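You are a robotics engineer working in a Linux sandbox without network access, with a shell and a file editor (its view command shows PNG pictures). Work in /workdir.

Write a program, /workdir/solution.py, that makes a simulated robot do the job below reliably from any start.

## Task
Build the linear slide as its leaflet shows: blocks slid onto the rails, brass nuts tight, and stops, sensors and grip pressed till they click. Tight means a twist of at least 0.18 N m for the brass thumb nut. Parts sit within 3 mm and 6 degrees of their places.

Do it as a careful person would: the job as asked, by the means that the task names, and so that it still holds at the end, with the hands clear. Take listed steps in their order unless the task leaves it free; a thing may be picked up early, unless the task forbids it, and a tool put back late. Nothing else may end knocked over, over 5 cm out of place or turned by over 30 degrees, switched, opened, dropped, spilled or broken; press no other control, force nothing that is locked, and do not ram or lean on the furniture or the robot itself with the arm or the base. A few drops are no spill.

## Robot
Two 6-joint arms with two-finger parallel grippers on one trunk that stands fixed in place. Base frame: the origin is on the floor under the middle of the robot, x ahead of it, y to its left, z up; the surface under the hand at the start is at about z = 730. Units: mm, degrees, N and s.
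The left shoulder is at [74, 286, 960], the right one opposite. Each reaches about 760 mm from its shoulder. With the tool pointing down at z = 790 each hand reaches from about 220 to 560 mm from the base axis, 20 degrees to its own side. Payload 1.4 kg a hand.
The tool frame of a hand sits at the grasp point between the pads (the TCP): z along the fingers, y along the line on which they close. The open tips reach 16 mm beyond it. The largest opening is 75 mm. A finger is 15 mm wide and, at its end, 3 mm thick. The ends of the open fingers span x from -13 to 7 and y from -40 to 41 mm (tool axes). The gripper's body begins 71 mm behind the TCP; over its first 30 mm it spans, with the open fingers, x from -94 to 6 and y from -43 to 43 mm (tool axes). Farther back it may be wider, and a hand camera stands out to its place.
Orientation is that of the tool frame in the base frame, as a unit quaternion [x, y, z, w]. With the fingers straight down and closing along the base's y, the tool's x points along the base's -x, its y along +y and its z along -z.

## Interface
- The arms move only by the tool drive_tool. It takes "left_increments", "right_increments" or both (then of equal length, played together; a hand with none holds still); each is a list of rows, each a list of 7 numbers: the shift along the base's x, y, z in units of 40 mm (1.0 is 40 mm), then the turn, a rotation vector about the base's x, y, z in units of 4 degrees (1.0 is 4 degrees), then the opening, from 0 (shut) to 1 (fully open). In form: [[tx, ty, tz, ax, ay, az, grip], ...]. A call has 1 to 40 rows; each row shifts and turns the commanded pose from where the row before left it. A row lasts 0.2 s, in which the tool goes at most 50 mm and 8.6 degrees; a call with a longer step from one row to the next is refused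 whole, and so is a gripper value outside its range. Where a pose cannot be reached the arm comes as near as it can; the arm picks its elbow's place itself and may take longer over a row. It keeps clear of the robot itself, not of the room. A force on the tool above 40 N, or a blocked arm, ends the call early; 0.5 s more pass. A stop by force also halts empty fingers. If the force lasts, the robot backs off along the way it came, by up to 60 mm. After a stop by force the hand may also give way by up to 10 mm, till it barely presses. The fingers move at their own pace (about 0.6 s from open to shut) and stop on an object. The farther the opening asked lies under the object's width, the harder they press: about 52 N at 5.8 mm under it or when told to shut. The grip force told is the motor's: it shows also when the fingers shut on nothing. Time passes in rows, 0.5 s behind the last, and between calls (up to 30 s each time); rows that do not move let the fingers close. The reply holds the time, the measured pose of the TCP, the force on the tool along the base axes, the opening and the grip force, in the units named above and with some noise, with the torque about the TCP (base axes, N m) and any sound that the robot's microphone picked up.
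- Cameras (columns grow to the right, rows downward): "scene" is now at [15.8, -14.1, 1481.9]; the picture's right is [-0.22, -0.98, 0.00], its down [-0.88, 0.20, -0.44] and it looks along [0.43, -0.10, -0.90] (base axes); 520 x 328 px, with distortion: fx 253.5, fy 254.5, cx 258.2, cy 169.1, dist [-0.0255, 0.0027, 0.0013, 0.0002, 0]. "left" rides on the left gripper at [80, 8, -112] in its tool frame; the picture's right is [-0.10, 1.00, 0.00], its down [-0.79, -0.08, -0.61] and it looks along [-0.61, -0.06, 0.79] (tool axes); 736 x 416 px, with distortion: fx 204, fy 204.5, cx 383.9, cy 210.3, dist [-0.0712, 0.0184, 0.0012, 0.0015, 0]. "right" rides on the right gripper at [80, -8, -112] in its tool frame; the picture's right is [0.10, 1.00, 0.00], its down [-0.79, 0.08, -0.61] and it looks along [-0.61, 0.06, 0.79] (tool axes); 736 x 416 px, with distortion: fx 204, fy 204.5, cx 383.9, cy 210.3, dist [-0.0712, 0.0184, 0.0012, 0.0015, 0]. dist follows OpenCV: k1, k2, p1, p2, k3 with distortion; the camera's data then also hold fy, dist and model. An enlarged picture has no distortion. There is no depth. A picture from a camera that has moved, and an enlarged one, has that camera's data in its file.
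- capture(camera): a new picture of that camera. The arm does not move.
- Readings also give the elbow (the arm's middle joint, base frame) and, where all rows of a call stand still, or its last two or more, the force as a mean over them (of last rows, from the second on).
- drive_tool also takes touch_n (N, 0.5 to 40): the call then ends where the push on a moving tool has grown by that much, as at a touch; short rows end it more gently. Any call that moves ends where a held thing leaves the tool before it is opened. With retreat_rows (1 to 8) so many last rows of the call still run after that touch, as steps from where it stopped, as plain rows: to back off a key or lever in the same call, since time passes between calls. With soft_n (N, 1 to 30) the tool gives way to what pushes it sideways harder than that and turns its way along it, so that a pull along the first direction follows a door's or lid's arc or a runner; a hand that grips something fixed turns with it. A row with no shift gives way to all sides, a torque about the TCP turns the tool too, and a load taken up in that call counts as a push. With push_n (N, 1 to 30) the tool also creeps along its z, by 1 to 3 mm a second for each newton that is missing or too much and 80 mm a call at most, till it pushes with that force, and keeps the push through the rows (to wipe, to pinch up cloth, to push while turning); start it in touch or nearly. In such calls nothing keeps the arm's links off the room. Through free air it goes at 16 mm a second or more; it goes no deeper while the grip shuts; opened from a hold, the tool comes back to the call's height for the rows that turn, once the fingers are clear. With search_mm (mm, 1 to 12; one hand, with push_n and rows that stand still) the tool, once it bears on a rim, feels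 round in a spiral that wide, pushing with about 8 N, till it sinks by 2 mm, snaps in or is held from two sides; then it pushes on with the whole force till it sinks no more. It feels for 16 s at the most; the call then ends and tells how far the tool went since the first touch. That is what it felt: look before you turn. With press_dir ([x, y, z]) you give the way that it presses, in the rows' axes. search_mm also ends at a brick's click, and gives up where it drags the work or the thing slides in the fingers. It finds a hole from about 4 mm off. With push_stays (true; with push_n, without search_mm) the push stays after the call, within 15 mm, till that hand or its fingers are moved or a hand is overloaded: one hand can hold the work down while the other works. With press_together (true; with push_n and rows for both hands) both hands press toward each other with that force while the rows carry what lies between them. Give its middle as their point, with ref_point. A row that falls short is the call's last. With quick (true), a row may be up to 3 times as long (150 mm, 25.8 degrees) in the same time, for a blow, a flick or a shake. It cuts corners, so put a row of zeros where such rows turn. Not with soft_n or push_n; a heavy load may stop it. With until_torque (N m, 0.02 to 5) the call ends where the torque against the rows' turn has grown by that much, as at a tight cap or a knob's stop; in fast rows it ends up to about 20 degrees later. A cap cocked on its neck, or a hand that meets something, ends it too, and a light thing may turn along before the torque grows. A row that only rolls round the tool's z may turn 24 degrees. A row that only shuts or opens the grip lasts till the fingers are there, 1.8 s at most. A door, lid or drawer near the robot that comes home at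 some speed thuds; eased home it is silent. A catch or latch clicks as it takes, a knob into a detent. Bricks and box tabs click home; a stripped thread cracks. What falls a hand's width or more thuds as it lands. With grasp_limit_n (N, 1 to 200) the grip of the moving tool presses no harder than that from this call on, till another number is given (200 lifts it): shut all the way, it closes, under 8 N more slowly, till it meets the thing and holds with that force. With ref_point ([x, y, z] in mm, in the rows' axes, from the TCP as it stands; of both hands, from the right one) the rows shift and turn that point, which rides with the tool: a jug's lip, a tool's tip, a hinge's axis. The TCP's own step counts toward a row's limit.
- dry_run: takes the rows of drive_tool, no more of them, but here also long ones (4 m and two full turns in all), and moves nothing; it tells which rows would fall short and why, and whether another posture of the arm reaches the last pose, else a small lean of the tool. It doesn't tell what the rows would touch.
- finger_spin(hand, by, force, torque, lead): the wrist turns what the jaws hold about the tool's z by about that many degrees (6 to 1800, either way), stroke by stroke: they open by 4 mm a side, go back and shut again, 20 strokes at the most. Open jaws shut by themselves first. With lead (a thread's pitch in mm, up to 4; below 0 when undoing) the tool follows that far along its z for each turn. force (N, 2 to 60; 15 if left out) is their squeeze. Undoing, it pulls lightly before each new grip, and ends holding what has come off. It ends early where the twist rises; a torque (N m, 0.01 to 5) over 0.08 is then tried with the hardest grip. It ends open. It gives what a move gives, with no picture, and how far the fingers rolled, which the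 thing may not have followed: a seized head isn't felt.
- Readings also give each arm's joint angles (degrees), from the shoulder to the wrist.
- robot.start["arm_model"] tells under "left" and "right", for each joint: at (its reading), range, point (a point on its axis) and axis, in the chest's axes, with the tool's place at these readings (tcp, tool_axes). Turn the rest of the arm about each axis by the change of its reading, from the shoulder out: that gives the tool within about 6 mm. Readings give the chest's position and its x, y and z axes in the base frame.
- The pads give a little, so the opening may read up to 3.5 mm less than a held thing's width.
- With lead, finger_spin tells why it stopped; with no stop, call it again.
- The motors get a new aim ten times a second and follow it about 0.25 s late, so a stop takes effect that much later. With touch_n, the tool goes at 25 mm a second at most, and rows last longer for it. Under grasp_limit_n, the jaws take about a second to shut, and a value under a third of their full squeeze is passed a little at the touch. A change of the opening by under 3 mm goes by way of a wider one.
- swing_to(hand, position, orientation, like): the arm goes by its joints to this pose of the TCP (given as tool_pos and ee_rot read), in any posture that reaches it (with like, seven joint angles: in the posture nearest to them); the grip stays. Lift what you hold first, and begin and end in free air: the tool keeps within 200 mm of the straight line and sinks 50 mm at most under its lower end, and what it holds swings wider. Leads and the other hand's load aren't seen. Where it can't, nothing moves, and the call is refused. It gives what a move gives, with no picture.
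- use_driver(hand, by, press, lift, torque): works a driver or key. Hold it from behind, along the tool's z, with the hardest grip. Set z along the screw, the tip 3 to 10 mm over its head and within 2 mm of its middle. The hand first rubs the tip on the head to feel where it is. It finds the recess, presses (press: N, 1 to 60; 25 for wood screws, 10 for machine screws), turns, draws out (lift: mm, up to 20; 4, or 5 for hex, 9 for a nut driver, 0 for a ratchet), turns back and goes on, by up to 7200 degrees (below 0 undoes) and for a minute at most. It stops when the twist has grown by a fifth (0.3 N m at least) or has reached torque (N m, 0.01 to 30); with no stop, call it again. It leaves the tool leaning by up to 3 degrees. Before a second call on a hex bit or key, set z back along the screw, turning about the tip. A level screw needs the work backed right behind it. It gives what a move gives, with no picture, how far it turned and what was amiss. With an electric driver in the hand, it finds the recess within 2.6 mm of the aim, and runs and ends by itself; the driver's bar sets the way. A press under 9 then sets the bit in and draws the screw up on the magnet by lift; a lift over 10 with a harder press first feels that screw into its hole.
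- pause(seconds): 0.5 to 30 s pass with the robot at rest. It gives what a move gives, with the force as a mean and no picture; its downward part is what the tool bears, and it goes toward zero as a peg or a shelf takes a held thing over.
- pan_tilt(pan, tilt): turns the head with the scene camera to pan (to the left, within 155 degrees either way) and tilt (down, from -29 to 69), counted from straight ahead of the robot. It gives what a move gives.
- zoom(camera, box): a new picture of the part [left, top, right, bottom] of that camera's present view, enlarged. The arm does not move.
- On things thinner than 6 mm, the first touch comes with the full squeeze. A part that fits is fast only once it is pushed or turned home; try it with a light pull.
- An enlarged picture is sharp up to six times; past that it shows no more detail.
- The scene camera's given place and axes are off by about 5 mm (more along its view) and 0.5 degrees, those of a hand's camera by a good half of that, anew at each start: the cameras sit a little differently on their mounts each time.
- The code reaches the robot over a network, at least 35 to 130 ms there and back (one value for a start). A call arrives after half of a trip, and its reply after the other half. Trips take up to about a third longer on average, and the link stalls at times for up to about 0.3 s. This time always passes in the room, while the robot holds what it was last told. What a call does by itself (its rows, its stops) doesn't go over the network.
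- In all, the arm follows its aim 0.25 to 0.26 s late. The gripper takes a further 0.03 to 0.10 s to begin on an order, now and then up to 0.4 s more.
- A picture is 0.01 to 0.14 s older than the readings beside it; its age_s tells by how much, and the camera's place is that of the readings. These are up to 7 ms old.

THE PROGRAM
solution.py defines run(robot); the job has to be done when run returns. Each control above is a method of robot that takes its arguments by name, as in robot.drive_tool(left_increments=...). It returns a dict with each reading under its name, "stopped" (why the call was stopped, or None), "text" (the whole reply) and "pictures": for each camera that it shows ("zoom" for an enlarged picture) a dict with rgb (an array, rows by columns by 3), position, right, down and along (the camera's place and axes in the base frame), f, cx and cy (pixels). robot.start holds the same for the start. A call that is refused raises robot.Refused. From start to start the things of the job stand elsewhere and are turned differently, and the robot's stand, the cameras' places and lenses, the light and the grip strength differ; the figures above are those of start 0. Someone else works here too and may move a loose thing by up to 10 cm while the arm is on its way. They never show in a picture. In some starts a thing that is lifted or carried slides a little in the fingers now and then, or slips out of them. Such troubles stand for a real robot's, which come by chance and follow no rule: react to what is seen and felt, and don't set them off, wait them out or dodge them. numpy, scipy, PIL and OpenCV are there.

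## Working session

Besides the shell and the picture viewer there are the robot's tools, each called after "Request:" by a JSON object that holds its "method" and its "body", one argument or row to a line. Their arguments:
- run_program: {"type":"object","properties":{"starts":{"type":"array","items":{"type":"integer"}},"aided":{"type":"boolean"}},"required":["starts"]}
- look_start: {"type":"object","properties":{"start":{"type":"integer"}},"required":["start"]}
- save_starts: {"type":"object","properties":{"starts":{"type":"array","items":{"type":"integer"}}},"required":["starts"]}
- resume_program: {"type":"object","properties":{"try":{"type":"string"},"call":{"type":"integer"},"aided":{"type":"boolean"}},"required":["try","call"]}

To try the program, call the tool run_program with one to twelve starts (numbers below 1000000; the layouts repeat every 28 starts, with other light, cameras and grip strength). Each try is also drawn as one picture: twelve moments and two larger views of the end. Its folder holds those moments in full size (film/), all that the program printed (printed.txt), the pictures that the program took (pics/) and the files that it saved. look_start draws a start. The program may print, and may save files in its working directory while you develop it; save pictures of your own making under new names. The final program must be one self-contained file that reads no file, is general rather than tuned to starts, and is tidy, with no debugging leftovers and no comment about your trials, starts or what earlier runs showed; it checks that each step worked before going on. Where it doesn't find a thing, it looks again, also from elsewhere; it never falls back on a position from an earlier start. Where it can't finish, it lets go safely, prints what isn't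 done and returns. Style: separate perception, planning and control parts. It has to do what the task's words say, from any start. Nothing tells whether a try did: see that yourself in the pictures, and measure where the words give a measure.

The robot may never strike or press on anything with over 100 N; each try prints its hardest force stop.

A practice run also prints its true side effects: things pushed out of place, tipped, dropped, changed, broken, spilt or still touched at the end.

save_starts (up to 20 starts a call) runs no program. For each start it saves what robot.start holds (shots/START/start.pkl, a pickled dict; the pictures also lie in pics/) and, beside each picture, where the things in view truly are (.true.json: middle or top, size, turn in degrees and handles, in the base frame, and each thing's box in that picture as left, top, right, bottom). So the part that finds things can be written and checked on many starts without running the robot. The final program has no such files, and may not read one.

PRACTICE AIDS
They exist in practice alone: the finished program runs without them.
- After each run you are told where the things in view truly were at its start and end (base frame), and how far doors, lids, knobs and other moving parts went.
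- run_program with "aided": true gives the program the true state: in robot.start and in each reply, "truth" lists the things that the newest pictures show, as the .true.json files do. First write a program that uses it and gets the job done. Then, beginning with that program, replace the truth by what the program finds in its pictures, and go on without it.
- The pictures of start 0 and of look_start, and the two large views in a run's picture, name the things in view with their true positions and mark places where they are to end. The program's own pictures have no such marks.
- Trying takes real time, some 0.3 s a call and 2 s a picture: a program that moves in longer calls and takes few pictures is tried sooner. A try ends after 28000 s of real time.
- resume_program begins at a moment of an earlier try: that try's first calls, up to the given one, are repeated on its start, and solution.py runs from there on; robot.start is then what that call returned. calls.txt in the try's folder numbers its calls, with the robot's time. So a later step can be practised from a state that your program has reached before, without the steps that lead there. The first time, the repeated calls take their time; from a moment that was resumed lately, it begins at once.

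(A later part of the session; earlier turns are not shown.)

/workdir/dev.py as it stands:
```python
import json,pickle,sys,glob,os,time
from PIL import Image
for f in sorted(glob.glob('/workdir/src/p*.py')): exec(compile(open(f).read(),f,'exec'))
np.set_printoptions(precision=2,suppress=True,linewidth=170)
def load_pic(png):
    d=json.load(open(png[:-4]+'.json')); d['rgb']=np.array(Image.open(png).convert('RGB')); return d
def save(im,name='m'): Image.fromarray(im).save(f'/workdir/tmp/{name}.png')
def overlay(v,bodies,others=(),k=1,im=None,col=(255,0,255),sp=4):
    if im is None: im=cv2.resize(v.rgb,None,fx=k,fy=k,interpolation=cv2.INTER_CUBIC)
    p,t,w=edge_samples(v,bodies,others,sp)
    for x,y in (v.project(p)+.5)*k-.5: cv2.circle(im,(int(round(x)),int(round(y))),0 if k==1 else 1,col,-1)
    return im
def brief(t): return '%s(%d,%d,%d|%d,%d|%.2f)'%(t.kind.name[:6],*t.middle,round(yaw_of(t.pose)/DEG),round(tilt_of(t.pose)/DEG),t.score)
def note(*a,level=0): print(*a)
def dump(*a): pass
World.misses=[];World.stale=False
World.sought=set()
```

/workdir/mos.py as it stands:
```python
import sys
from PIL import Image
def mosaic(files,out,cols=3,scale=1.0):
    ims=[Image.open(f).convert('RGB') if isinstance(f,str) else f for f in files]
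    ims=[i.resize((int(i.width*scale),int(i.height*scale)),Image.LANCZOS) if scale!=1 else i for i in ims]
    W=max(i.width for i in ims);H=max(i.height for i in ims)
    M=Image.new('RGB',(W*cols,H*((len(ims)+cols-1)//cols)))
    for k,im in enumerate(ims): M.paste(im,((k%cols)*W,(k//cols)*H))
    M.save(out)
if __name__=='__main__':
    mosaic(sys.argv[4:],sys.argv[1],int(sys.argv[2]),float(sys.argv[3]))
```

Request:
{"method": "run_program", "body": {
  "starts": [71,72,73,74,75,76,77,78,79,80,81,82]
}}

```text
start 71: the program ran to its end; ended at 1182 s after 852 calls; force stops 0; side effects: none; picture: runs/047_start71/film.png
truly, at the start (base frame, mm): slide bed middle [405.0, -22.0, 742.0], turned -90.0 degrees; slide rail middle [285.0, -24.0, 737.0], turned -88.0 degrees; slide rail middle [205.0, -10.0, 737.0], turned -105.0 degrees; runner block middle [245.0, -286.0, 751.0], turned -69.0 degrees; runner block middle [572.0, -268.0, 751.0], turned -5.0 degrees; runner block middle [209.0, -170.0, 751.0], turned -149.0 degrees; runner block middle [416.0, -344.0, 751.0], turned 36.0 degrees; slide table middle [518.0, 279.0, 748.0], turned -16.0 degrees; white scale bar middle [366.0, 243.0, 737.0], turned -54.0 degrees; brass thumb nut middle [485.0, -247.0, 737.0], turned -180.0 degrees; red end stop middle [274.0, -195.0, 749.0], turned -167.0 degrees; brass thumb nut middle [438.0, -274.0, 737.0], turned -49.0 degrees; red end stop middle [386.0, -411.0, 749.0], turned 77.0 degrees; brass thumb nut middle [177.0, -289.0, 737.0], turned -99.0 degrees; red end stop middle [375.0, -239.0, 749.0], turned 22.0 degrees; brass thumb nut middle [206.0, -366.0, 737.0], turned 25.0 degrees
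truly, at the end (base frame, mm): slide bed middle [405.0, -22.0, 742.0], turned -90.0 degrees; slide rail middle [441.0, -22.0, 751.0], turned -90.0 degrees; slide rail middle [369.0, -22.0, 751.0], turned -90.0 degrees; runner block middle [441.0, -51.0, 767.0], turned 90.0 degrees; runner block middle [369.0, -52.0, 767.0], turned -90.0 degrees; runner block middle [369.0, 6.0, 767.0], turned 90.0 degrees; runner block middle [440.0, 6.0, 767.0], turned 90.0 degrees; slide table middle [406.0, -23.0, 786.0], turned -89.0 degrees; white scale bar middle [333.0, -22.0, 751.0], turned -90.0 degrees; brass thumb nut middle [441.0, -51.0, 789.0], turned 165.0 degrees; red end stop middle [369.0, 64.0, 755.0], turned 178.0 degrees; brass thumb nut middle [440.0, 6.0, 789.0], turned -108.0 degrees; red end stop middle [441.0, 64.0, 755.0], turned 152.0 degrees; brass thumb nut middle [369.0, -52.0, 789.0], turned -144.0 degrees; red end stop middle [441.0, -108.0, 755.0], turned 38.0 degrees; brass thumb nut middle [369.0, 6.0, 789.0], turned 40.0 degrees
The slide is built.
calls 852 sim 1182 real 1014

start 72: the program ran to its end; ended at 1115 s after 843 calls; force stops 0; side effects: none; picture: runs/047_start72/film.png
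truly, at the start (base frame, mm): slide bed middle [405.0, 28.0, 742.0], turned -90.0 degrees; slide rail middle [276.0, 48.0, 737.0], turned -92.0 degrees; slide rail middle [216.0, 108.0, 737.0], turned -85.0 degrees; runner block middle [578.0, -292.0, 751.0], turned 180.0 degrees; runner block middle [557.0, -382.0, 751.0], turned 91.0 degrees; runner block middle [408.0, -202.0, 751.0], turned -95.0 degrees; runner block middle [446.0, -305.0, 751.0], turned -87.0 degrees; slide table middle [456.0, 373.0, 748.0], turned 118.0 degrees; white scale bar middle [293.0, 412.0, 737.0], turned -1.0 degrees; brass thumb nut middle [529.0, 91.0, 737.0], turned -50.0 degrees; red end stop middle [176.0, -108.0, 749.0], turned 28.0 degrees; brass thumb nut middle [268.0, -171.0, 737.0], turned 171.0 degrees; red end stop middle [540.0, -110.0, 749.0], turned 178.0 degrees; brass thumb nut middle [191.0, -275.0, 737.0], turned 168.0 degrees; red end stop middle [474.0, -235.0, 749.0], turned -16.0 degrees; brass thumb nut middle [268.0, -121.0, 737.0], turned 120.0 degrees
truly, at the end (base frame, mm): slide bed middle [405.0, 28.0, 742.0], turned -90.0 degrees; slide rail middle [441.0, 28.0, 751.0], turned -90.0 degrees; slide rail middle [369.0, 28.0, 751.0], turned -90.0 degrees; runner block middle [370.0, 0.0, 767.0], turned -90.0 degrees; runner block middle [441.0, 0.0, 767.0], turned -90.0 degrees; runner block middle [441.0, 57.0, 767.0], turned -90.0 degrees; runner block middle [369.0, 57.0, 767.0], turned 90.0 degrees; slide table middle [406.0, 28.0, 786.0], turned 90.0 degrees; white scale bar middle [332.0, 28.0, 751.0], turned -90.0 degrees; brass thumb nut middle [369.0, 57.0, 789.0], turned -110.0 degrees; red end stop middle [369.0, 114.0, 755.0],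 turned -167.0 degrees; brass thumb nut middle [441.0, 0.0, 789.0], turned 112.0 degrees; red end stop middle [441.0, 114.0, 755.0], turned -121.0 degrees; brass thumb nut middle [370.0, 0.0, 789.0], turned 138.0 degrees; red end stop middle [369.0, -58.0, 755.0], turned -75.0 degrees; brass thumb nut middle [441.0, 57.0, 789.0], turned 61.0 degrees
The slide is built.
calls 843 sim 1116 real 966

start 73: the program ran to its end; ended at 1067 s after 822 calls; force stops 0; side effects: none; picture: runs/047_start73/film.png
truly, at the start (base frame, mm): slide bed middle [505.0, -22.0, 742.0], turned -90.0 degrees; slide rail middle [357.0, -28.0, 737.0], turned -86.0 degrees; slide rail middle [286.0, -59.0, 737.0], turned -80.0 degrees; runner block middle [599.0, -268.0, 751.0], turned -152.0 degrees; runner block middle [573.0, -335.0, 751.0], turned -1.0 degrees; runner block middle [504.0, -256.0, 751.0], turned -121.0 degrees; runner block middle [499.0, -366.0, 751.0], turned 95.0 degrees; slide table middle [624.0, 306.0, 748.0], turned 104.0 degrees; white scale bar middle [397.0, 198.0, 737.0], turned 16.0 degrees; brass thumb nut middle [731.0, -291.0, 737.0], turned 106.0 degrees; red end stop middle [298.0, -345.0, 749.0], turned 142.0 degrees; brass thumb nut middle [352.0, -283.0, 737.0], turned 119.0 degrees; red end stop middle [367.0, -350.0, 749.0], turned -116.0 degrees; brass thumb nut middle [333.0, -203.0, 737.0], turned 103.0 degrees; red end stop middle [750.0, -345.0, 749.0], turned -5.0 degrees; brass thumb nut middle [288.0, -282.0, 737.0], turned -119.0 degrees
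truly, at the end (base frame, mm): slide bed middle [505.0, -22.0, 742.0], turned -90.0 degrees; slide rail middle [541.0, -22.0, 751.0], turned -90.0 degrees; slide rail middle [469.0, -22.0, 751.0], turned -90.0 degrees; runner block middle [469.0, 6.0, 767.0], turned -90.0 degrees; runner block middle [541.0, -51.0, 767.0], turned 90.0 degrees; runner block middle [542.0, 6.0, 767.0], turned -90.0 degrees; runner block middle [469.0, -51.0, 767.0], turned -90.0 degrees; slide table middle [506.0, -23.0, 786.0], turned 89.0 degrees; white scale bar middle [433.0, -22.0, 751.0], turned -90.0 degrees; brass thumb nut middle [469.0, -51.0, 789.0], turned 46.0 degrees; red end stop middle [469.0, 64.0, 755.0], turned -115.0 degrees; brass thumb nut middle [541.0, -51.0, 789.0], turned 90.0 degrees; red end stop middle [541.0, -108.0, 755.0], turned -87.0 degrees; brass thumb nut middle [542.0, 6.0, 789.0], turned 89.0 degrees; red end stop middle [469.0, -108.0, 755.0], turned 39.0 degrees; brass thumb nut middle [469.0, 6.0, 789.0], turned 151.0 degrees
The slide is built.
calls 822 sim 1067 real 896

start 74: the program ran to its end; ended at 1542 s after 1063 calls; force stops 0; side effects: none; picture: runs/047_start74/film.png
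truly, at the start (base frame, mm): slide bed middle [505.0, 28.0, 742.0], turned -90.0 degrees; slide rail middle [374.0, -41.0, 737.0], turned 85.0 degrees; slide rail middle [281.0, 73.0, 737.0], turned -93.0 degrees; runner block middle [565.0, -260.0, 751.0], turned -83.0 degrees; runner block middle [577.0, -368.0, 751.0], turned 29.0 degrees; runner block middle [508.0, -212.0, 751.0], turned -91.0 degrees; runner block middle [500.0, -320.0, 751.0], turned 1.0 degrees; slide table middle [557.0, 285.0, 748.0], turned 128.0 degrees; white scale bar middle [385.0, 282.0, 737.0], turned -117.0 degrees; brass thumb nut middle [625.0, -173.0, 737.0], turned 179.0 degrees; red end stop middle [363.0, 94.0, 749.0], turned -95.0 degrees; brass thumb nut middle [356.0, -227.0, 737.0], turned -144.0 degrees; red end stop middle [306.0, -222.0, 749.0], turned -74.0 degrees; brass thumb nut middle [339.0, -335.0, 737.0], turned 171.0 degrees; red end stop middle [279.0, -104.0, 749.0], turned -137.0 degrees; brass thumb nut middle [329.0, -276.0, 737.0], turned -175.0 degrees
truly, at the end (base frame, mm): slide bed middle [505.0, 28.0, 742.0], turned -90.0 degrees; slide rail middle [541.0, 28.0, 751.0], turned 90.0 degrees; slide rail middle [469.0, 28.0, 751.0], turned -90.0 degrees; runner block middle [470.0, -2.0, 767.0], turned 90.0 degrees; runner block middle [541.0, 0.0, 767.0], turned 90.0 degrees; runner block middle [469.0, 56.0, 767.0], turned -90.0 degrees; runner block middle [541.0, 56.0, 767.0], turned 89.0 degrees; slide table middle [506.0, 27.0, 786.0], turned 90.0 degrees; white scale bar middle [433.0, 28.0, 751.0], turned -90.0 degrees; brass thumb nut middle [541.0, 0.0, 789.0], turned 153.0 degrees; red end stop middle [541.0, -58.0, 755.0],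 turned -109.0 degrees; brass thumb nut middle [541.0, 56.0, 789.0], turned -174.0 degrees; red end stop middle [469.0, 114.0, 755.0], turned -75.0 degrees; brass thumb nut middle [469.0, 56.0, 789.0], turned -174.0 degrees; red end stop middle [541.0, 114.0, 755.0], turned -92.0 degrees; brass thumb nut middle [470.0, -2.0, 789.0], turned 125.0 degrees
The slide is built.
calls 1063 sim 1542 real 1298

start 75: the program ran to its end; ended at 1146 s after 830 calls; force stops 0; side effects: none; picture: runs/047_start75/film.png
truly, at the start (base frame, mm): slide bed middle [505.0, -22.0, 742.0], turned -90.0 degrees; slide rail middle [390.0, -18.0, 737.0], turned -90.0 degrees; slide rail middle [336.0, 3.0, 737.0], turned -91.0 degrees; runner block middle [572.0, -333.0, 751.0], turned -177.0 degrees; runner block middle [767.0, -321.0, 751.0], turned 121.0 degrees; runner block middle [510.0, -254.0, 751.0], turned -87.0 degrees; runner block middle [301.0, -396.0, 751.0], turned -154.0 degrees; slide table middle [563.0, 236.0, 748.0], turned -160.0 degrees; white scale bar middle [378.0, 288.0, 737.0], turned -20.0 degrees; brass thumb nut middle [371.0, -213.0, 737.0], turned 122.0 degrees; red end stop middle [629.0, -151.0, 749.0], turned -105.0 degrees; brass thumb nut middle [380.0, -366.0, 737.0], turned -97.0 degrees; red end stop middle [497.0, -361.0, 749.0], turned 140.0 degrees; brass thumb nut middle [320.0, -294.0, 737.0], turned -96.0 degrees; red end stop middle [659.0, -357.0, 749.0], turned -84.0 degrees; brass thumb nut middle [296.0, -182.0, 737.0], turned -101.0 degrees
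truly, at the end (base frame, mm): slide bed middle [505.0, -22.0, 742.0], turned -90.0 degrees; slide rail middle [469.0, -22.0, 751.0], turned -90.0 degrees; slide rail middle [541.0, -22.0, 751.0], turned -90.0 degrees; runner block middle [541.0, -51.0, 767.0], turned -90.0 degrees; runner block middle [469.0, -50.0, 767.0], turned 89.0 degrees; runner block middle [541.0, 6.0, 767.0], turned -90.0 degrees; runner block middle [470.0, 6.0, 767.0], turned -90.0 degrees; slide table middle [505.0, -22.0, 786.0], turned 89.0 degrees; white scale bar middle [433.0, -22.0, 751.0], turned -90.0 degrees; brass thumb nut middle [541.0, 6.0, 789.0], turned 108.0 degrees; red end stop middle [469.0, -108.0, 755.0], turned -44.0 degrees; brass thumb nut middle [541.0, -51.0, 789.0], turned -111.0 degrees; red end stop middle [541.0, -108.0, 755.0], turned 170.0 degrees; brass thumb nut middle [470.0, 6.0, 789.0], turned -156.0 degrees; red end stop middle [541.0, 64.0, 755.0], turned -24.0 degrees; brass thumb nut middle [469.0, -50.0, 789.0], turned 155.0 degrees
The slide is built.
calls 830 sim 1146 real 950

start 76: the program ran to its end; ended at 1080 s after 755 calls; force stops 0; side effects: ls stop1 is still touched; picture: runs/047_start76/film.png
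truly, at the start (base frame, mm): slide bed middle [405.0, 78.0, 742.0], turned -90.0 degrees; slide rail middle [286.0, 105.0, 737.0], turned -87.0 degrees; slide rail middle [195.0, 166.0, 737.0], turned 88.0 degrees; runner block middle [475.0, -181.0, 751.0], turned -146.0 degrees; runner block middle [253.0, -74.0, 751.0], turned 72.0 degrees; runner block middle [541.0, -269.0, 751.0], turned -167.0 degrees; runner block middle [452.0, -257.0, 751.0], turned 31.0 degrees; slide table middle [533.0, 389.0, 748.0], turned -30.0 degrees; white scale bar middle [295.0, 331.0, 737.0], turned 144.0 degrees; brass thumb nut middle [266.0, -277.0, 737.0], turned -118.0 degrees; red end stop middle [529.0, 29.0, 749.0], turned -74.0 degrees; brass thumb nut middle [196.0, -26.0, 737.0], turned -172.0 degrees; red end stop middle [189.0, -132.0, 749.0], turned -85.0 degrees; brass thumb nut middle [219.0, -177.0, 737.0], turned -174.0 degrees; red end stop middle [365.0, -201.0, 753.0], turned 121.0 degrees; brass thumb nut middle [411.0, -118.0, 737.0], turned 91.0 degrees
truly, at the end (base frame, mm): slide bed middle [405.0, 78.0, 742.0], turned -90.0 degrees; slide rail middle [441.0, 78.0, 751.0], turned -90.0 degrees; slide rail middle [369.0, 78.0, 751.0], turned 90.0 degrees; runner block middle [369.0, 106.0, 767.0], turned -89.0 degrees; runner block middle [441.0, 106.0, 767.0], turned 90.0 degrees; runner block middle [441.0, 49.0, 767.0], turned -90.0 degrees; runner block middle [368.0, 49.0, 767.0], turned 89.0 degrees; slide table middle [533.0, 389.0, 748.0], turned -30.0 degrees; white scale bar middle [295.0, 331.0, 737.0], turned 144.0 degrees; brass thumb nut middle [266.0, -277.0, 737.0], turned -118.0 degrees; red end stop middle [369.0, 164.0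, 755.0], turned -135.0 degrees; brass thumb nut middle [196.0, -26.0, 737.0], turned -172.0 degrees; brass thumb nut middle [219.0, -177.0, 737.0], turned -174.0 degrees; red end stop middle [441.0, -8.0, 755.0], turned 136.0 degrees; brass thumb nut middle [411.0, -118.0, 737.0], turned 91.0 degrees; red end stop middle [441.0, 164.0, 755.0], turned -58.0 degrees
 "/workdir/src/p9_job.py", line 370, in run
    Job(robot).run()
    ~~~~~~~~~~~~~~^^
  File "/workdir/src/p9_job.py", line 362, in run
    action()
    ~~~~~~^^
  File "/workdir/src/p9_job.py", line 352, in build
    self.persist(functools.partial(self.advance, step), 12 + 2 * len(step.sites))
    ~~~~~~~~~~~~^^^^^^^^^^^^^^^^^^^^^^^^^^^^^^^^^^^^^^^^^^^^^^^^^^^^^^^^^^^^^^^^^
  File "/workdir/src/p9_job.py", line 331, in persist
    note("TROUBLE", trouble)  # dev
    ~~~~^^^^^^^^^^^^^^^^^^^^
  File "/workdir/devrun.py", line 46, in note
    if len(fails)>3: fails.clear(); raise RuntimeError('hopeless')
                                    ^^^^^^^^^^^^^^^^^^^^^^^^^^^^^^
RuntimeError: hopeless

calls 755 sim 1080 real 896

start 77: the program ran to its end; ended at 1004 s after 783 calls; force stops 0; side effects: none; picture: runs/047_start77/film.png
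truly, at the start (base frame, mm): slide bed middle [455.0, 78.0, 742.0], turned -90.0 degrees; slide rail middle [319.0, 184.0, 737.0], turned 93.0 degrees; slide rail middle [252.0, 155.0, 737.0], turned -82.0 degrees; runner block middle [516.0, -143.0, 751.0], turned -34.0 degrees; runner block middle [599.0, -259.0, 751.0], turned 127.0 degrees; runner block middle [239.0, -55.0, 751.0], turned 67.0 degrees; runner block middle [293.0, -330.0, 751.0], turned -24.0 degrees; slide table middle [561.0, 400.0, 748.0], turned -96.0 degrees; white scale bar middle [455.0, 416.0, 737.0], turned -88.0 degrees; brass thumb nut middle [300.0, -49.0, 737.0], turned 167.0 degrees; red end stop middle [447.0, -158.0, 749.0], turned -167.0 degrees; brass thumb nut middle [307.0, -170.0, 737.0], turned 103.0 degrees; red end stop middle [448.0, -275.0, 749.0], turned -39.0 degrees; brass thumb nut middle [502.0, -234.0, 737.0], turned 0.0 degrees; red end stop middle [278.0, -253.0, 749.0], turned 81.0 degrees; brass thumb nut middle [441.0, -210.0, 737.0], turned -94.0 degrees
truly, at the end (base frame, mm): slide bed middle [455.0, 78.0, 742.0], turned -90.0 degrees; slide rail middle [419.0, 78.0, 751.0], turned 90.0 degrees; slide rail middle [491.0, 78.0, 751.0], turned -90.0 degrees; runner block middle [490.0, 51.0, 767.0], turned 90.0 degrees; runner block middle [420.0, 106.0, 767.0], turned -90.0 degrees; runner block middle [491.0, 107.0, 767.0], turned 90.0 degrees; runner block middle [418.0, 50.0, 767.0], turned 89.0 degrees; slide table middle [456.0, 79.0, 786.0], turned -91.0 degrees; white scale bar middle [383.0, 78.0, 751.0], turned -90.0 degrees; brass thumb nut middle [491.0, 107.0, 789.0], turned 106.0 degrees; red end stop middle [491.0, 164.0, 755.0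], turned 178.0 degrees; brass thumb nut middle [490.0, 51.0, 789.0], turned 58.0 degrees; red end stop middle [491.0, -8.0, 755.0], turned -9.0 degrees; brass thumb nut middle [418.0, 50.0, 789.0], turned -60.0 degrees; red end stop middle [419.0, 164.0, 755.0], turned 66.0 degrees; brass thumb nut middle [420.0, 106.0, 789.0], turned -109.0 degrees
The slide is built.
calls 783 sim 1004 real 894

start 78: the program ran to its end; ended at 1091 s after 813 calls; force stops 0; side effects: none; picture: runs/047_start78/film.png
truly, at the start (base frame, mm): slide bed middle [455.0, 128.0, 742.0], turned -90.0 degrees; slide rail middle [327.0, 134.0, 737.0], turned -98.0 degrees; slide rail middle [258.0, 127.0, 737.0], turned -99.0 degrees; runner block middle [530.0, -98.0, 751.0], turned 96.0 degrees; runner block middle [665.0, -143.0, 751.0], turned 98.0 degrees; runner block middle [442.0, -110.0, 751.0], turned -90.0 degrees; runner block middle [521.0, -245.0, 751.0], turned 131.0 degrees; slide table middle [634.0, 463.0, 748.0], turned 139.0 degrees; white scale bar middle [261.0, 456.0, 737.0], turned -97.0 degrees; brass thumb nut middle [243.0, -176.0, 737.0], turned 122.0 degrees; red end stop middle [255.0, -46.0, 749.0], turned -67.0 degrees; brass thumb nut middle [309.0, -42.0, 737.0], turned -120.0 degrees; red end stop middle [599.0, -213.0, 749.0], turned -97.0 degrees; brass thumb nut middle [272.0, -96.0, 737.0], turned 42.0 degrees; red end stop middle [223.0, -240.0, 749.0], turned -59.0 degrees; brass thumb nut middle [321.0, -209.0, 737.0], turned -134.0 degrees
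truly, at the end (base frame, mm): slide bed middle [455.0, 128.0, 742.0], turned -90.0 degrees; slide rail middle [419.0, 128.0, 751.0], turned -90.0 degrees; slide rail middle [491.0, 128.0, 751.0], turned -90.0 degrees; runner block middle [420.0, 156.0, 767.0], turned 90.0 degrees; runner block middle [419.0, 99.0, 767.0], turned 89.0 degrees; runner block middle [492.0, 156.0, 767.0], turned -90.0 degrees; runner block middle [491.0, 99.0, 767.0], turned -91.0 degrees; slide table middle [456.0, 127.0, 786.0], turned 89.0 degrees; white scale bar middle [383.0, 128.0, 751.0], turned -90.0 degrees; brass thumb nut middle [420.0, 156.0, 789.0], turned 92.0 degrees; red end stop middle [491.0, 214.0, 755.0], turned -6.0 degrees; brass thumb nut middle [491.0, 99.0, 789.0], turned 179.0 degrees; red end stop middle [419.0, 214.0, 755.0], turned -51.0 degrees; brass thumb nut middle [492.0, 156.0, 789.0], turned -18.0 degrees; red end stop middle [419.0, 42.0, 755.0], turned -165.0 degrees; brass thumb nut middle [419.0, 99.0, 789.0], turned 166.0 degrees
The slide is built.
calls 813 sim 1091 real 966

start 79: the program ran to its end; ended at 1160 s after 812 calls; force stops 0; side effects: none; picture: runs/047_start79/film.png
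truly, at the start (base frame, mm): slide bed middle [405.0, -22.0, 742.0], turned -90.0 degrees; slide rail middle [273.0, -78.0, 737.0], turned -94.0 degrees; slide rail middle [191.0, -48.0, 737.0], turned -98.0 degrees; runner block middle [555.0, -297.0, 751.0], turned 10.0 degrees; runner block middle [482.0, -372.0, 751.0], turned 123.0 degrees; runner block middle [469.0, -290.0, 751.0], turned -83.0 degrees; runner block middle [400.0, -309.0, 751.0], turned -2.0 degrees; slide table middle [480.0, 324.0, 748.0], turned -36.0 degrees; white scale bar middle [292.0, 381.0, 737.0], turned -165.0 degrees; brass thumb nut middle [223.0, -300.0, 737.0], turned -95.0 degrees; red end stop middle [249.0, -293.0, 749.0], turned -35.0 degrees; brass thumb nut middle [180.0, -233.0, 737.0], turned -78.0 degrees; red end stop middle [261.0, -244.0, 749.0], turned 171.0 degrees; brass thumb nut middle [278.0, -366.0, 737.0], turned 108.0 degrees; red end stop middle [177.0, -184.0, 749.0], turned -112.0 degrees; brass thumb nut middle [419.0, -376.0, 737.0], turned -102.0 degrees
truly, at the end (base frame, mm): slide bed middle [405.0, -22.0, 742.0], turned -90.0 degrees; slide rail middle [441.0, -22.0, 751.0], turned -90.0 degrees; slide rail middle [369.0, -22.0, 751.0], turned -90.0 degrees; runner block middle [441.0, -51.0, 767.0], turned 90.0 degrees; runner block middle [370.0, 6.0, 767.0], turned -90.0 degrees; runner block middle [369.0, -51.0, 767.0], turned 89.0 degrees; runner block middle [441.0, 5.0, 767.0], turned 90.0 degrees; slide table middle [405.0, -23.0, 786.0], turned -90.0 degrees; white scale bar middle [332.0, -22.0, 751.0], turned -90.0 degrees; brass thumb nut middle [370.0, 6.0, 789.0], turned -64.0 degrees; red end stop middle [369.0, -108.0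, 755.0], turned -90.0 degrees; brass thumb nut middle [369.0, -51.0, 789.0], turned -137.0 degrees; red end stop middle [441.0, 64.0, 755.0], turned 157.0 degrees; brass thumb nut middle [441.0, -51.0, 789.0], turned 108.0 degrees; red end stop middle [369.0, 64.0, 755.0], turned 38.0 degrees; brass thumb nut middle [441.0, 5.0, 789.0], turned -146.0 degrees
The slide is built.
calls 812 sim 1160 real 1011

start 80: the program ran to its end; ended at 992 s after 752 calls; force stops 0; side effects: none; picture: runs/047_start80/film.png
truly, at the start (base frame, mm): slide bed middle [455.0, 78.0, 742.0], turned -90.0 degrees; slide rail middle [326.0, 44.0, 737.0], turned -94.0 degrees; slide rail middle [247.0, 109.0, 737.0], turned 103.0 degrees; runner block middle [488.0, -137.0, 751.0], turned -93.0 degrees; runner block middle [515.0, -217.0, 751.0], turned -114.0 degrees; runner block middle [669.0, -221.0, 751.0], turned 101.0 degrees; runner block middle [504.0, -304.0, 751.0], turned -3.0 degrees; slide table middle [475.0, 396.0, 748.0], turned -127.0 degrees; white scale bar middle [294.0, 309.0, 737.0], turned 56.0 degrees; brass thumb nut middle [316.0, -104.0, 737.0], turned 173.0 degrees; red end stop middle [280.0, -148.0, 749.0], turned -4.0 degrees; brass thumb nut middle [454.0, -203.0, 737.0], turned 66.0 degrees; red end stop middle [436.0, -157.0, 749.0], turned 92.0 degrees; brass thumb nut middle [236.0, -95.0, 737.0], turned -148.0 degrees; red end stop middle [612.0, -177.0, 749.0], turned 104.0 degrees; brass thumb nut middle [312.0, -194.0, 737.0], turned -4.0 degrees
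truly, at the end (base frame, mm): slide bed middle [455.0, 78.0, 742.0], turned -90.0 degrees; slide rail middle [419.0, 78.0, 751.0], turned -90.0 degrees; slide rail middle [491.0, 78.0, 751.0], turned 90.0 degrees; runner block middle [491.0, 106.0, 767.0], turned -91.0 degrees; runner block middle [419.0, 106.0, 767.0], turned -91.0 degrees; runner block middle [420.0, 49.0, 767.0], turned 90.0 degrees; runner block middle [491.0, 50.0, 767.0], turned 90.0 degrees; slide table middle [455.0, 78.0, 786.0], turned -89.0 degrees; white scale bar middle [383.0, 78.0, 751.0], turned -90.0 degrees; brass thumb nut middle [491.0, 106.0, 789.0], turned 113.0 degrees; red end stop middle [491.0, 164.0, 755.0], turned 41.0 degrees; brass thumb nut middle [420.0, 49.0, 789.0], turned 21.0 degrees; red end stop middle [491.0, -8.0, 755.0], turned 107.0 degrees; brass thumb nut middle [491.0, 50.0, 789.0], turned 167.0 degrees; red end stop middle [419.0, -8.0, 755.0], turned 104.0 degrees; brass thumb nut middle [419.0, 106.0, 789.0], turned -64.0 degrees
The slide is built.
calls 752 sim 992 real 910

start 81: the program ran to its end; ended at 1037 s after 771 calls; force stops 0; side effects: none; picture: runs/047_start81/film.png
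truly, at the start (base frame, mm): slide bed middle [505.0, 128.0, 742.0], turned -90.0 degrees; slide rail middle [378.0, 127.0, 737.0], turned -90.0 degrees; slide rail middle [268.0, 141.0, 737.0], turned -87.0 degrees; runner block middle [589.0, -95.0, 751.0], turned 103.0 degrees; runner block middle [598.0, -281.0, 751.0], turned -39.0 degrees; runner block middle [347.0, -87.0, 751.0], turned 18.0 degrees; runner block middle [500.0, -161.0, 751.0], turned -61.0 degrees; slide table middle [567.0, 409.0, 748.0], turned 2.0 degrees; white scale bar middle [444.0, 383.0, 737.0], turned -94.0 degrees; brass thumb nut middle [278.0, -40.0, 737.0], turned 8.0 degrees; red end stop middle [639.0, -29.0, 749.0], turned 179.0 degrees; brass thumb nut middle [320.0, -228.0, 737.0], turned 14.0 degrees; red end stop middle [726.0, -85.0, 749.0], turned 2.0 degrees; brass thumb nut middle [584.0, -215.0, 737.0], turned 159.0 degrees; red end stop middle [374.0, -175.0, 749.0], turned -99.0 degrees; brass thumb nut middle [490.0, -94.0, 737.0], turned -106.0 degrees
truly, at the end (base frame, mm): slide bed middle [505.0, 128.0, 742.0], turned -90.0 degrees; slide rail middle [469.0, 128.0, 751.0], turned -90.0 degrees; slide rail middle [541.0, 128.0, 751.0], turned -90.0 degrees; runner block middle [470.0, 100.0, 767.0], turned 90.0 degrees; runner block middle [541.0, 100.0, 767.0], turned 90.0 degrees; runner block middle [541.0, 156.0, 767.0], turned -91.0 degrees; runner block middle [469.0, 156.0, 767.0], turned -90.0 degrees; slide table middle [506.0, 128.0, 786.0], turned -90.0 degrees; white scale bar middle [433.0, 128.0, 751.0], turned -90.0 degrees; brass thumb nut middle [541.0, 156.0, 789.0], turned -22.0 degrees; red end stop middle [541.0, 42.0, 755.0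], turned -151.0 degrees; brass thumb nut middle [469.0, 156.0, 789.0], turned -30.0 degrees; red end stop middle [469.0, 42.0, 755.0], turned 31.0 degrees; brass thumb nut middle [470.0, 100.0, 789.0], turned 145.0 degrees; red end stop middle [541.0, 214.0, 755.0], turned -99.0 degrees; brass thumb nut middle [541.0, 100.0, 789.0], turned -151.0 degrees
The slide is built.
calls 771 sim 1037 real 905

start 82: the program ran to its end; ended at 1107 s after 824 calls; force stops 0; side effects: none; picture: runs/047_start82/film.png
truly, at the start (base frame, mm): slide bed middle [488.0, -5.0, 742.0], turned 98.0 degrees; slide rail middle [343.0, -13.0, 737.0], turned -91.0 degrees; slide rail middle [281.0, -30.0, 737.0], turned -90.0 degrees; runner block middle [621.0, -287.0, 751.0], turned 13.0 degrees; runner block middle [600.0, -372.0, 751.0], turned 128.0 degrees; runner block middle [521.0, -349.0, 751.0], turned 150.0 degrees; runner block middle [445.0, -334.0, 751.0], turned -95.0 degrees; slide table middle [461.0, 283.0, 748.0], turned -16.0 degrees; white scale bar middle [292.0, 344.0, 737.0], turned 79.0 degrees; brass thumb nut middle [288.0, -302.0, 737.0], turned -19.0 degrees; red end stop middle [554.0, -213.0, 749.0], turned -2.0 degrees; brass thumb nut middle [234.0, -333.0, 737.0], turned -29.0 degrees; red end stop middle [547.0, -285.0, 749.0], turned -48.0 degrees; brass thumb nut middle [290.0, -253.0, 737.0], turned -104.0 degrees; red end stop middle [284.0, -227.0, 749.0], turned 119.0 degrees; brass thumb nut middle [238.0, -138.0, 737.0], turned 95.0 degrees
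truly, at the end (base frame, mm): slide bed middle [488.0, -5.0, 742.0], turned 98.0 degrees; slide rail middle [453.0, -10.0, 751.0], turned -82.0 degrees; slide rail middle [524.0, 0.0, 751.0], turned -82.0 degrees; runner block middle [448.0, 18.0, 767.0], turned 98.0 degrees; runner block middle [457.0, -38.0, 767.0], turned -82.0 degrees; runner block middle [527.0, -28.0, 767.0], turned -83.0 degrees; runner block middle [519.0, 28.0, 767.0], turned -82.0 degrees; slide table middle [487.0, -5.0, 786.0], turned -81.0 degrees; white scale bar middle [560.0, 5.0, 751.0], turned 98.0 degrees; brass thumb nut middle [527.0, -28.0, 789.0], turned -100.0 degrees; red end stop middle [464.0, -95.0, 755.0], turned -55.0 degrees; brass thumb nut middle [448.0, 18.0, 789.0], turned -155.0 degrees; red end stop middle [512.0, 85.0, 755.0], turned 20.0 degrees; brass thumb nut middle [457.0, -38.0, 789.0], turned 144.0 degrees; red end stop middle [441.0, 75.0, 755.0], turned 158.0 degrees; brass thumb nut middle [519.0, 28.0, 789.0], turned 104.0 degrees
The slide is built.
calls 824 sim 1107 real 963
```

```bash
cd /workdir; cat L; grep TROUBLE runs/047_start*/log.txt | cut -c10-200 | grep -v "note("; grep -n "SITE\|LEG\|RAKE\|HEARD\|search\|TROUBLE" runs/047_start76/log.txt | tail -50 | cut -c1-220
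```

```text
#!/bin/bash
# L run from to [pattern]
f=$(ls -d runs/$1)/log.txt
grep '^0|' $f | awk -F'[| ]' -v a=$2 -v b=$3 '$2>=a && $2<=b' | cut -c3- | grep -E "${4:-.}" | sed -E 's/ +/ /g; s/\[ /[/g; s/ \]/]/g; s/([0-9]\.[0-9])[0-9]([] ])/\1\2/3g'
start71/log.txt:0|298 424 TROUBLE the block is not where it was seen
start71/log.txt:0|522 723 TROUBLE the table is not where it was seen
start72/log.txt:0|111 140 TROUBLE the rail does not go home
start72/log.txt:0|375 485 TROUBLE the stop is not where it was seen
start73/log.txt:0|23 34 TROUBLE the rail is not where it was seen
start74/log.txt:0|69 90 TROUBLE the rail slipped out of the fingers
start74/log.txt:0|94 149 TROUBLE the rail lies otherwise than it seemed
start74/log.txt:0|126 212 TROUBLE the rail is not where it was seen
start74/log.txt:0|133 231 TROUBLE the rail lies otherwise than it seemed
start74/log.txt:0|162 303 TROUBLE the rail lies otherwise than it seemed
start74/log.txt:0|191 366 TROUBLE the rail lies otherwise than it seemed
start76/log.txt:0|60 93 TROUBLE the rail did not go where it was pushed
start76/log.txt:0|439 586 TROUBLE the stop is not where it was seen
start76/log.txt:0|445 592 TROUBLE the stop is not where it was seen
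start76/log.txt:0|464 632 TROUBLE the stop did not go where it was pushed
start76/log.txt:0|581 814 TROUBLE could not find a stop
start76/log.txt:0|639 903 TROUBLE could not find a stop
start76/log.txt:0|697 992 TROUBLE could not find a stop
start77/log.txt:0|523 659 TROUBLE the nut is not where it was seen
start79/log.txt:0|384 532 TROUBLE the stop lies otherwise than it seemed
start81/log.txt:0|304 410 TROUBLE the block is not where it was seen
start82/log.txt:0|370 484 TROUBLE the stop lies otherwise than it seemed
1342:0|518 720 search left []
1351:0|523 726 search right []
1352:0|523 726 SITE stop [ 86. -36.   6.]
1361:0|536 739 search left []
1370:0|541 747 search right []
1379:0|546 756 search left []
1388:0|551 766 search right []
1397:0|556 774 search left []
1406:0|561 782 search right []
1415:0|566 790 search left []
1424:0|571 800 search right []
1433:0|576 808 search left []
1442:0|581 814 search right []
1443:0|581 814 TROUBLE could not find a stop
1444:0|581 814 SITE stop [ 86. -36.   6.]
1453:0|594 829 search left []
1462:0|599 836 search right []
1471:0|604 845 search left []
1480:0|609 855 search right []
1489:0|614 864 search left []
1498:0|619 871 search right []
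1507:0|624 880 search left []
1516:0|629 890 search right []
1525:0|634 897 search left []
1534:0|639 903 search right []
1535:0|639 903 TROUBLE could not find a stop
1536:0|639 903 SITE stop [ 86. -36.   6.]
1545:0|652 917 search left []
1554:0|657 925 search right []
1563:0|662 934 search left []
1572:0|667 944 search right []
1581:0|672 952 search left []
1590:0|677 960 search right []
1599:0|682 968 search left []
1608:0|687 978 search right []
1617:0|692 986 search left []
1626:0|697 992 search right []
1627:0|697 992 TROUBLE could not find a stop
1628:0|697 992 SITE stop [ 86. -36.   6.]
1637:0|710 1005 search left []
1646:0|715 1013 search right []
1655:0|720 1022 search left []
1664:0|725 1032 search right []
1673:0|730 1041 search left []
1682:0|735 1048 search right []
1691:0|740 1057 search left []
1700:0|745 1067 search right []
1709:0|750 1074 search left []
1718:0|755 1080 search right []
1751:    note("TROUBLE", trouble)  # dev
```

```bash
cd /workdir && ./L 047_start76 425 480 | cut -c1-220; cat show.py; python show.py 047_start76 436 439 440 445 446 451 453 455 458 464 465 755
```

```text
425 566 see bed 5 0.89 413 [-0.12 -0.1 -0.2] [0.0 0.0 -0.0] chi 1
425 566 held stop 0.90 87 [0.48 0.0 -0.8] [0.0 -0.1 -0.0]
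425 566 offer [-1.86 -1.43 -3.7] [-0.3 0.0 -0.0] across 2.16
426 567 offer [-2.29 1.42 -4.1] [0.3 0.0 0.1] across 0.67
427 568 offer [-2.42 1.12 -4.1] [0.2 0.1 0.1] across 0.36
429 572 HEARD snap
429 572 sunk [-0.59 0.08 0.3] 0
430 572 see bed 5 0.88 325 [-0.12 -0.8 -0.2] [-0.0 0.0 -0.0] chi 2
430 572 held stop 0.96 54 [0.29 -0.1 -0.4] [0.0 0.0 -0.0]
430 572 in [-0.94 1.23 0.8] [0.1 1.0 -0.0]
433 575 see bed 5 0.87 388 [-0.49 -0.2 -0.1] [-0.0 0.1 -0.0] chi 1
433 575 measure stop 0.94 77 [-0.01 0.1 0.6] [-0.0 0.0 0.]
433 575 seated stop [-0.12 0.01 0.6] 0.11
433 575 SITE stop [86. -36. 6.]
433 575 LEG stop(203,-130,759|0,0|0.97) right site cost 3.1 hold [0. 0. 32.5] y head 0 -30 lean -15 -15 [383.83 -6.75 736.]
435 580 RESYNC True [-0.01 0.11 -0.5 0.0 -0.0 0.1]
439 586 see stop 1 0.52 134 [-0.26 0.5 0.4] [0.0 0.0 -0.] chi 0
439 586 see stop 1 0.52 134 [-0.38 0.5 0.7] [0.1 0.2 0.0] chi 0
439 586 TROUBLE the stop is not where it was seen
441 588 search right ['stop(202,-130,760|0,0|0.88)']
441 588 SITE stop [86. -36. 6.]
441 588 LEG stop(202,-130,760|0,0|0.88) right site cost 3.3 hold [0. 0. 32.5] y head -0 -30 lean -15 -15 [383.83 -6.75 736.]
445 592 see stop 1 0.53 134 [0.83 0.5 0.4] [0.0 -0. -0.] chi 0
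445 592 see stop 1 0.52 135 [0.71 0.6 0.8] [0.4 0.0 -0.1] chi 0
445 592 TROUBLE the stop is not where it was seen
447 599 search right ['stop(203,-130,760|0,0|0.87)']
447 599 SITE stop [86. -36. 6.]
447 599 RAKE stop(203,-130,760|0,0|0.87) [47.59 -27.57 0.]
449 611 RESYNC True [0.07 -0.25 -0.5 0.0 -0.0 0.1]
453 619 see stop 1 0.99 91 [1.73 -2.8 0.7] [-0.1 -0.0 0.0] chi 1
454 620 settle [-1.79 0.76 -1.0] 1
455 620 see stop 1 0.98 91 [-1.8 -0.93 0.2] [-0.0 0.0 -0.0] chi 0
456 622 HEARD thud
459 626 settle [-0.49 0.79 -0.9] 4
460 628 shove [0.28 -0.47 -0.0]
461 630 shove [-0.02 0.73 -2.6]
461 630 pushed [1.38 2.25 -0.0] tip z 30.61
464 632 see stop 1 0.16 50 [-1.67 4.0 -0.2] [0.0 0.0 -0.0] chi 2
464 632 see stop 1 0.19 51 [-1.4 3.76 -0.3] [-0.1 -0.0 -0.0] chi 2
464 632 TROUBLE the stop did not go where it was pushed
466 635 search left []
478 651 search left []
480 655 RESYNC True [-0.08 -0.35 -0.6 -0.0 0.0 0.2]
"""show.py run_dir call... : overlays of the fits at these calls"""
from dev import *
import devrun
from mos import mosaic
@functools.lru_cache(None)
def pics(d):
    P=sorted((int(os.path.basename(p).split('_')[0]),p) for p in glob.glob(d+'/pics/*.png')); P=[p for n,p in P if n]
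    C=[int(l.split()[0]) for l in open(d+'/calls.txt') if l.split()[3] in('zoom','capture')]
    return dict(zip(C[::-1],P[::-1]))
def load(d,f):
    a=devrun.get(f); n=int(os.path.basename(f)[:4]); a[0].rgb=np.array(Image.open(pics(d)[n]).convert('RGB')); return a
if __name__=='__main__':
    d=glob.glob('runs/'+sys.argv[1])[0]; ims=[]
    for n in map(int,sys.argv[2:]):
        n=max(m for m in pics(d) if m<=n)
        im=np.array(Image.open(pics(d)[n]).convert('RGB')); im=(255*(im/255.)**.7).astype(np.uint8)
        for f in glob.glob(d+'/v/%04d_*.pkl'%n):
            a=load(d,f)
            if len(a)>2: overlay(a[0],a[1],a[2]+[Body(gripper_shape(round(a[4])),a[3])],im=im,col=(0,255,255) if 'held' in f else (255,255,0) if 'meas' in f else (255,0,255))
        cv2.putText(im,str(n),(5,18),0,.6,(255,255,255),2); ims.append(Image.fromarray(im))
    mosaic(ims,'tmp/m.png',2 if len(ims)>1 else 1)
```

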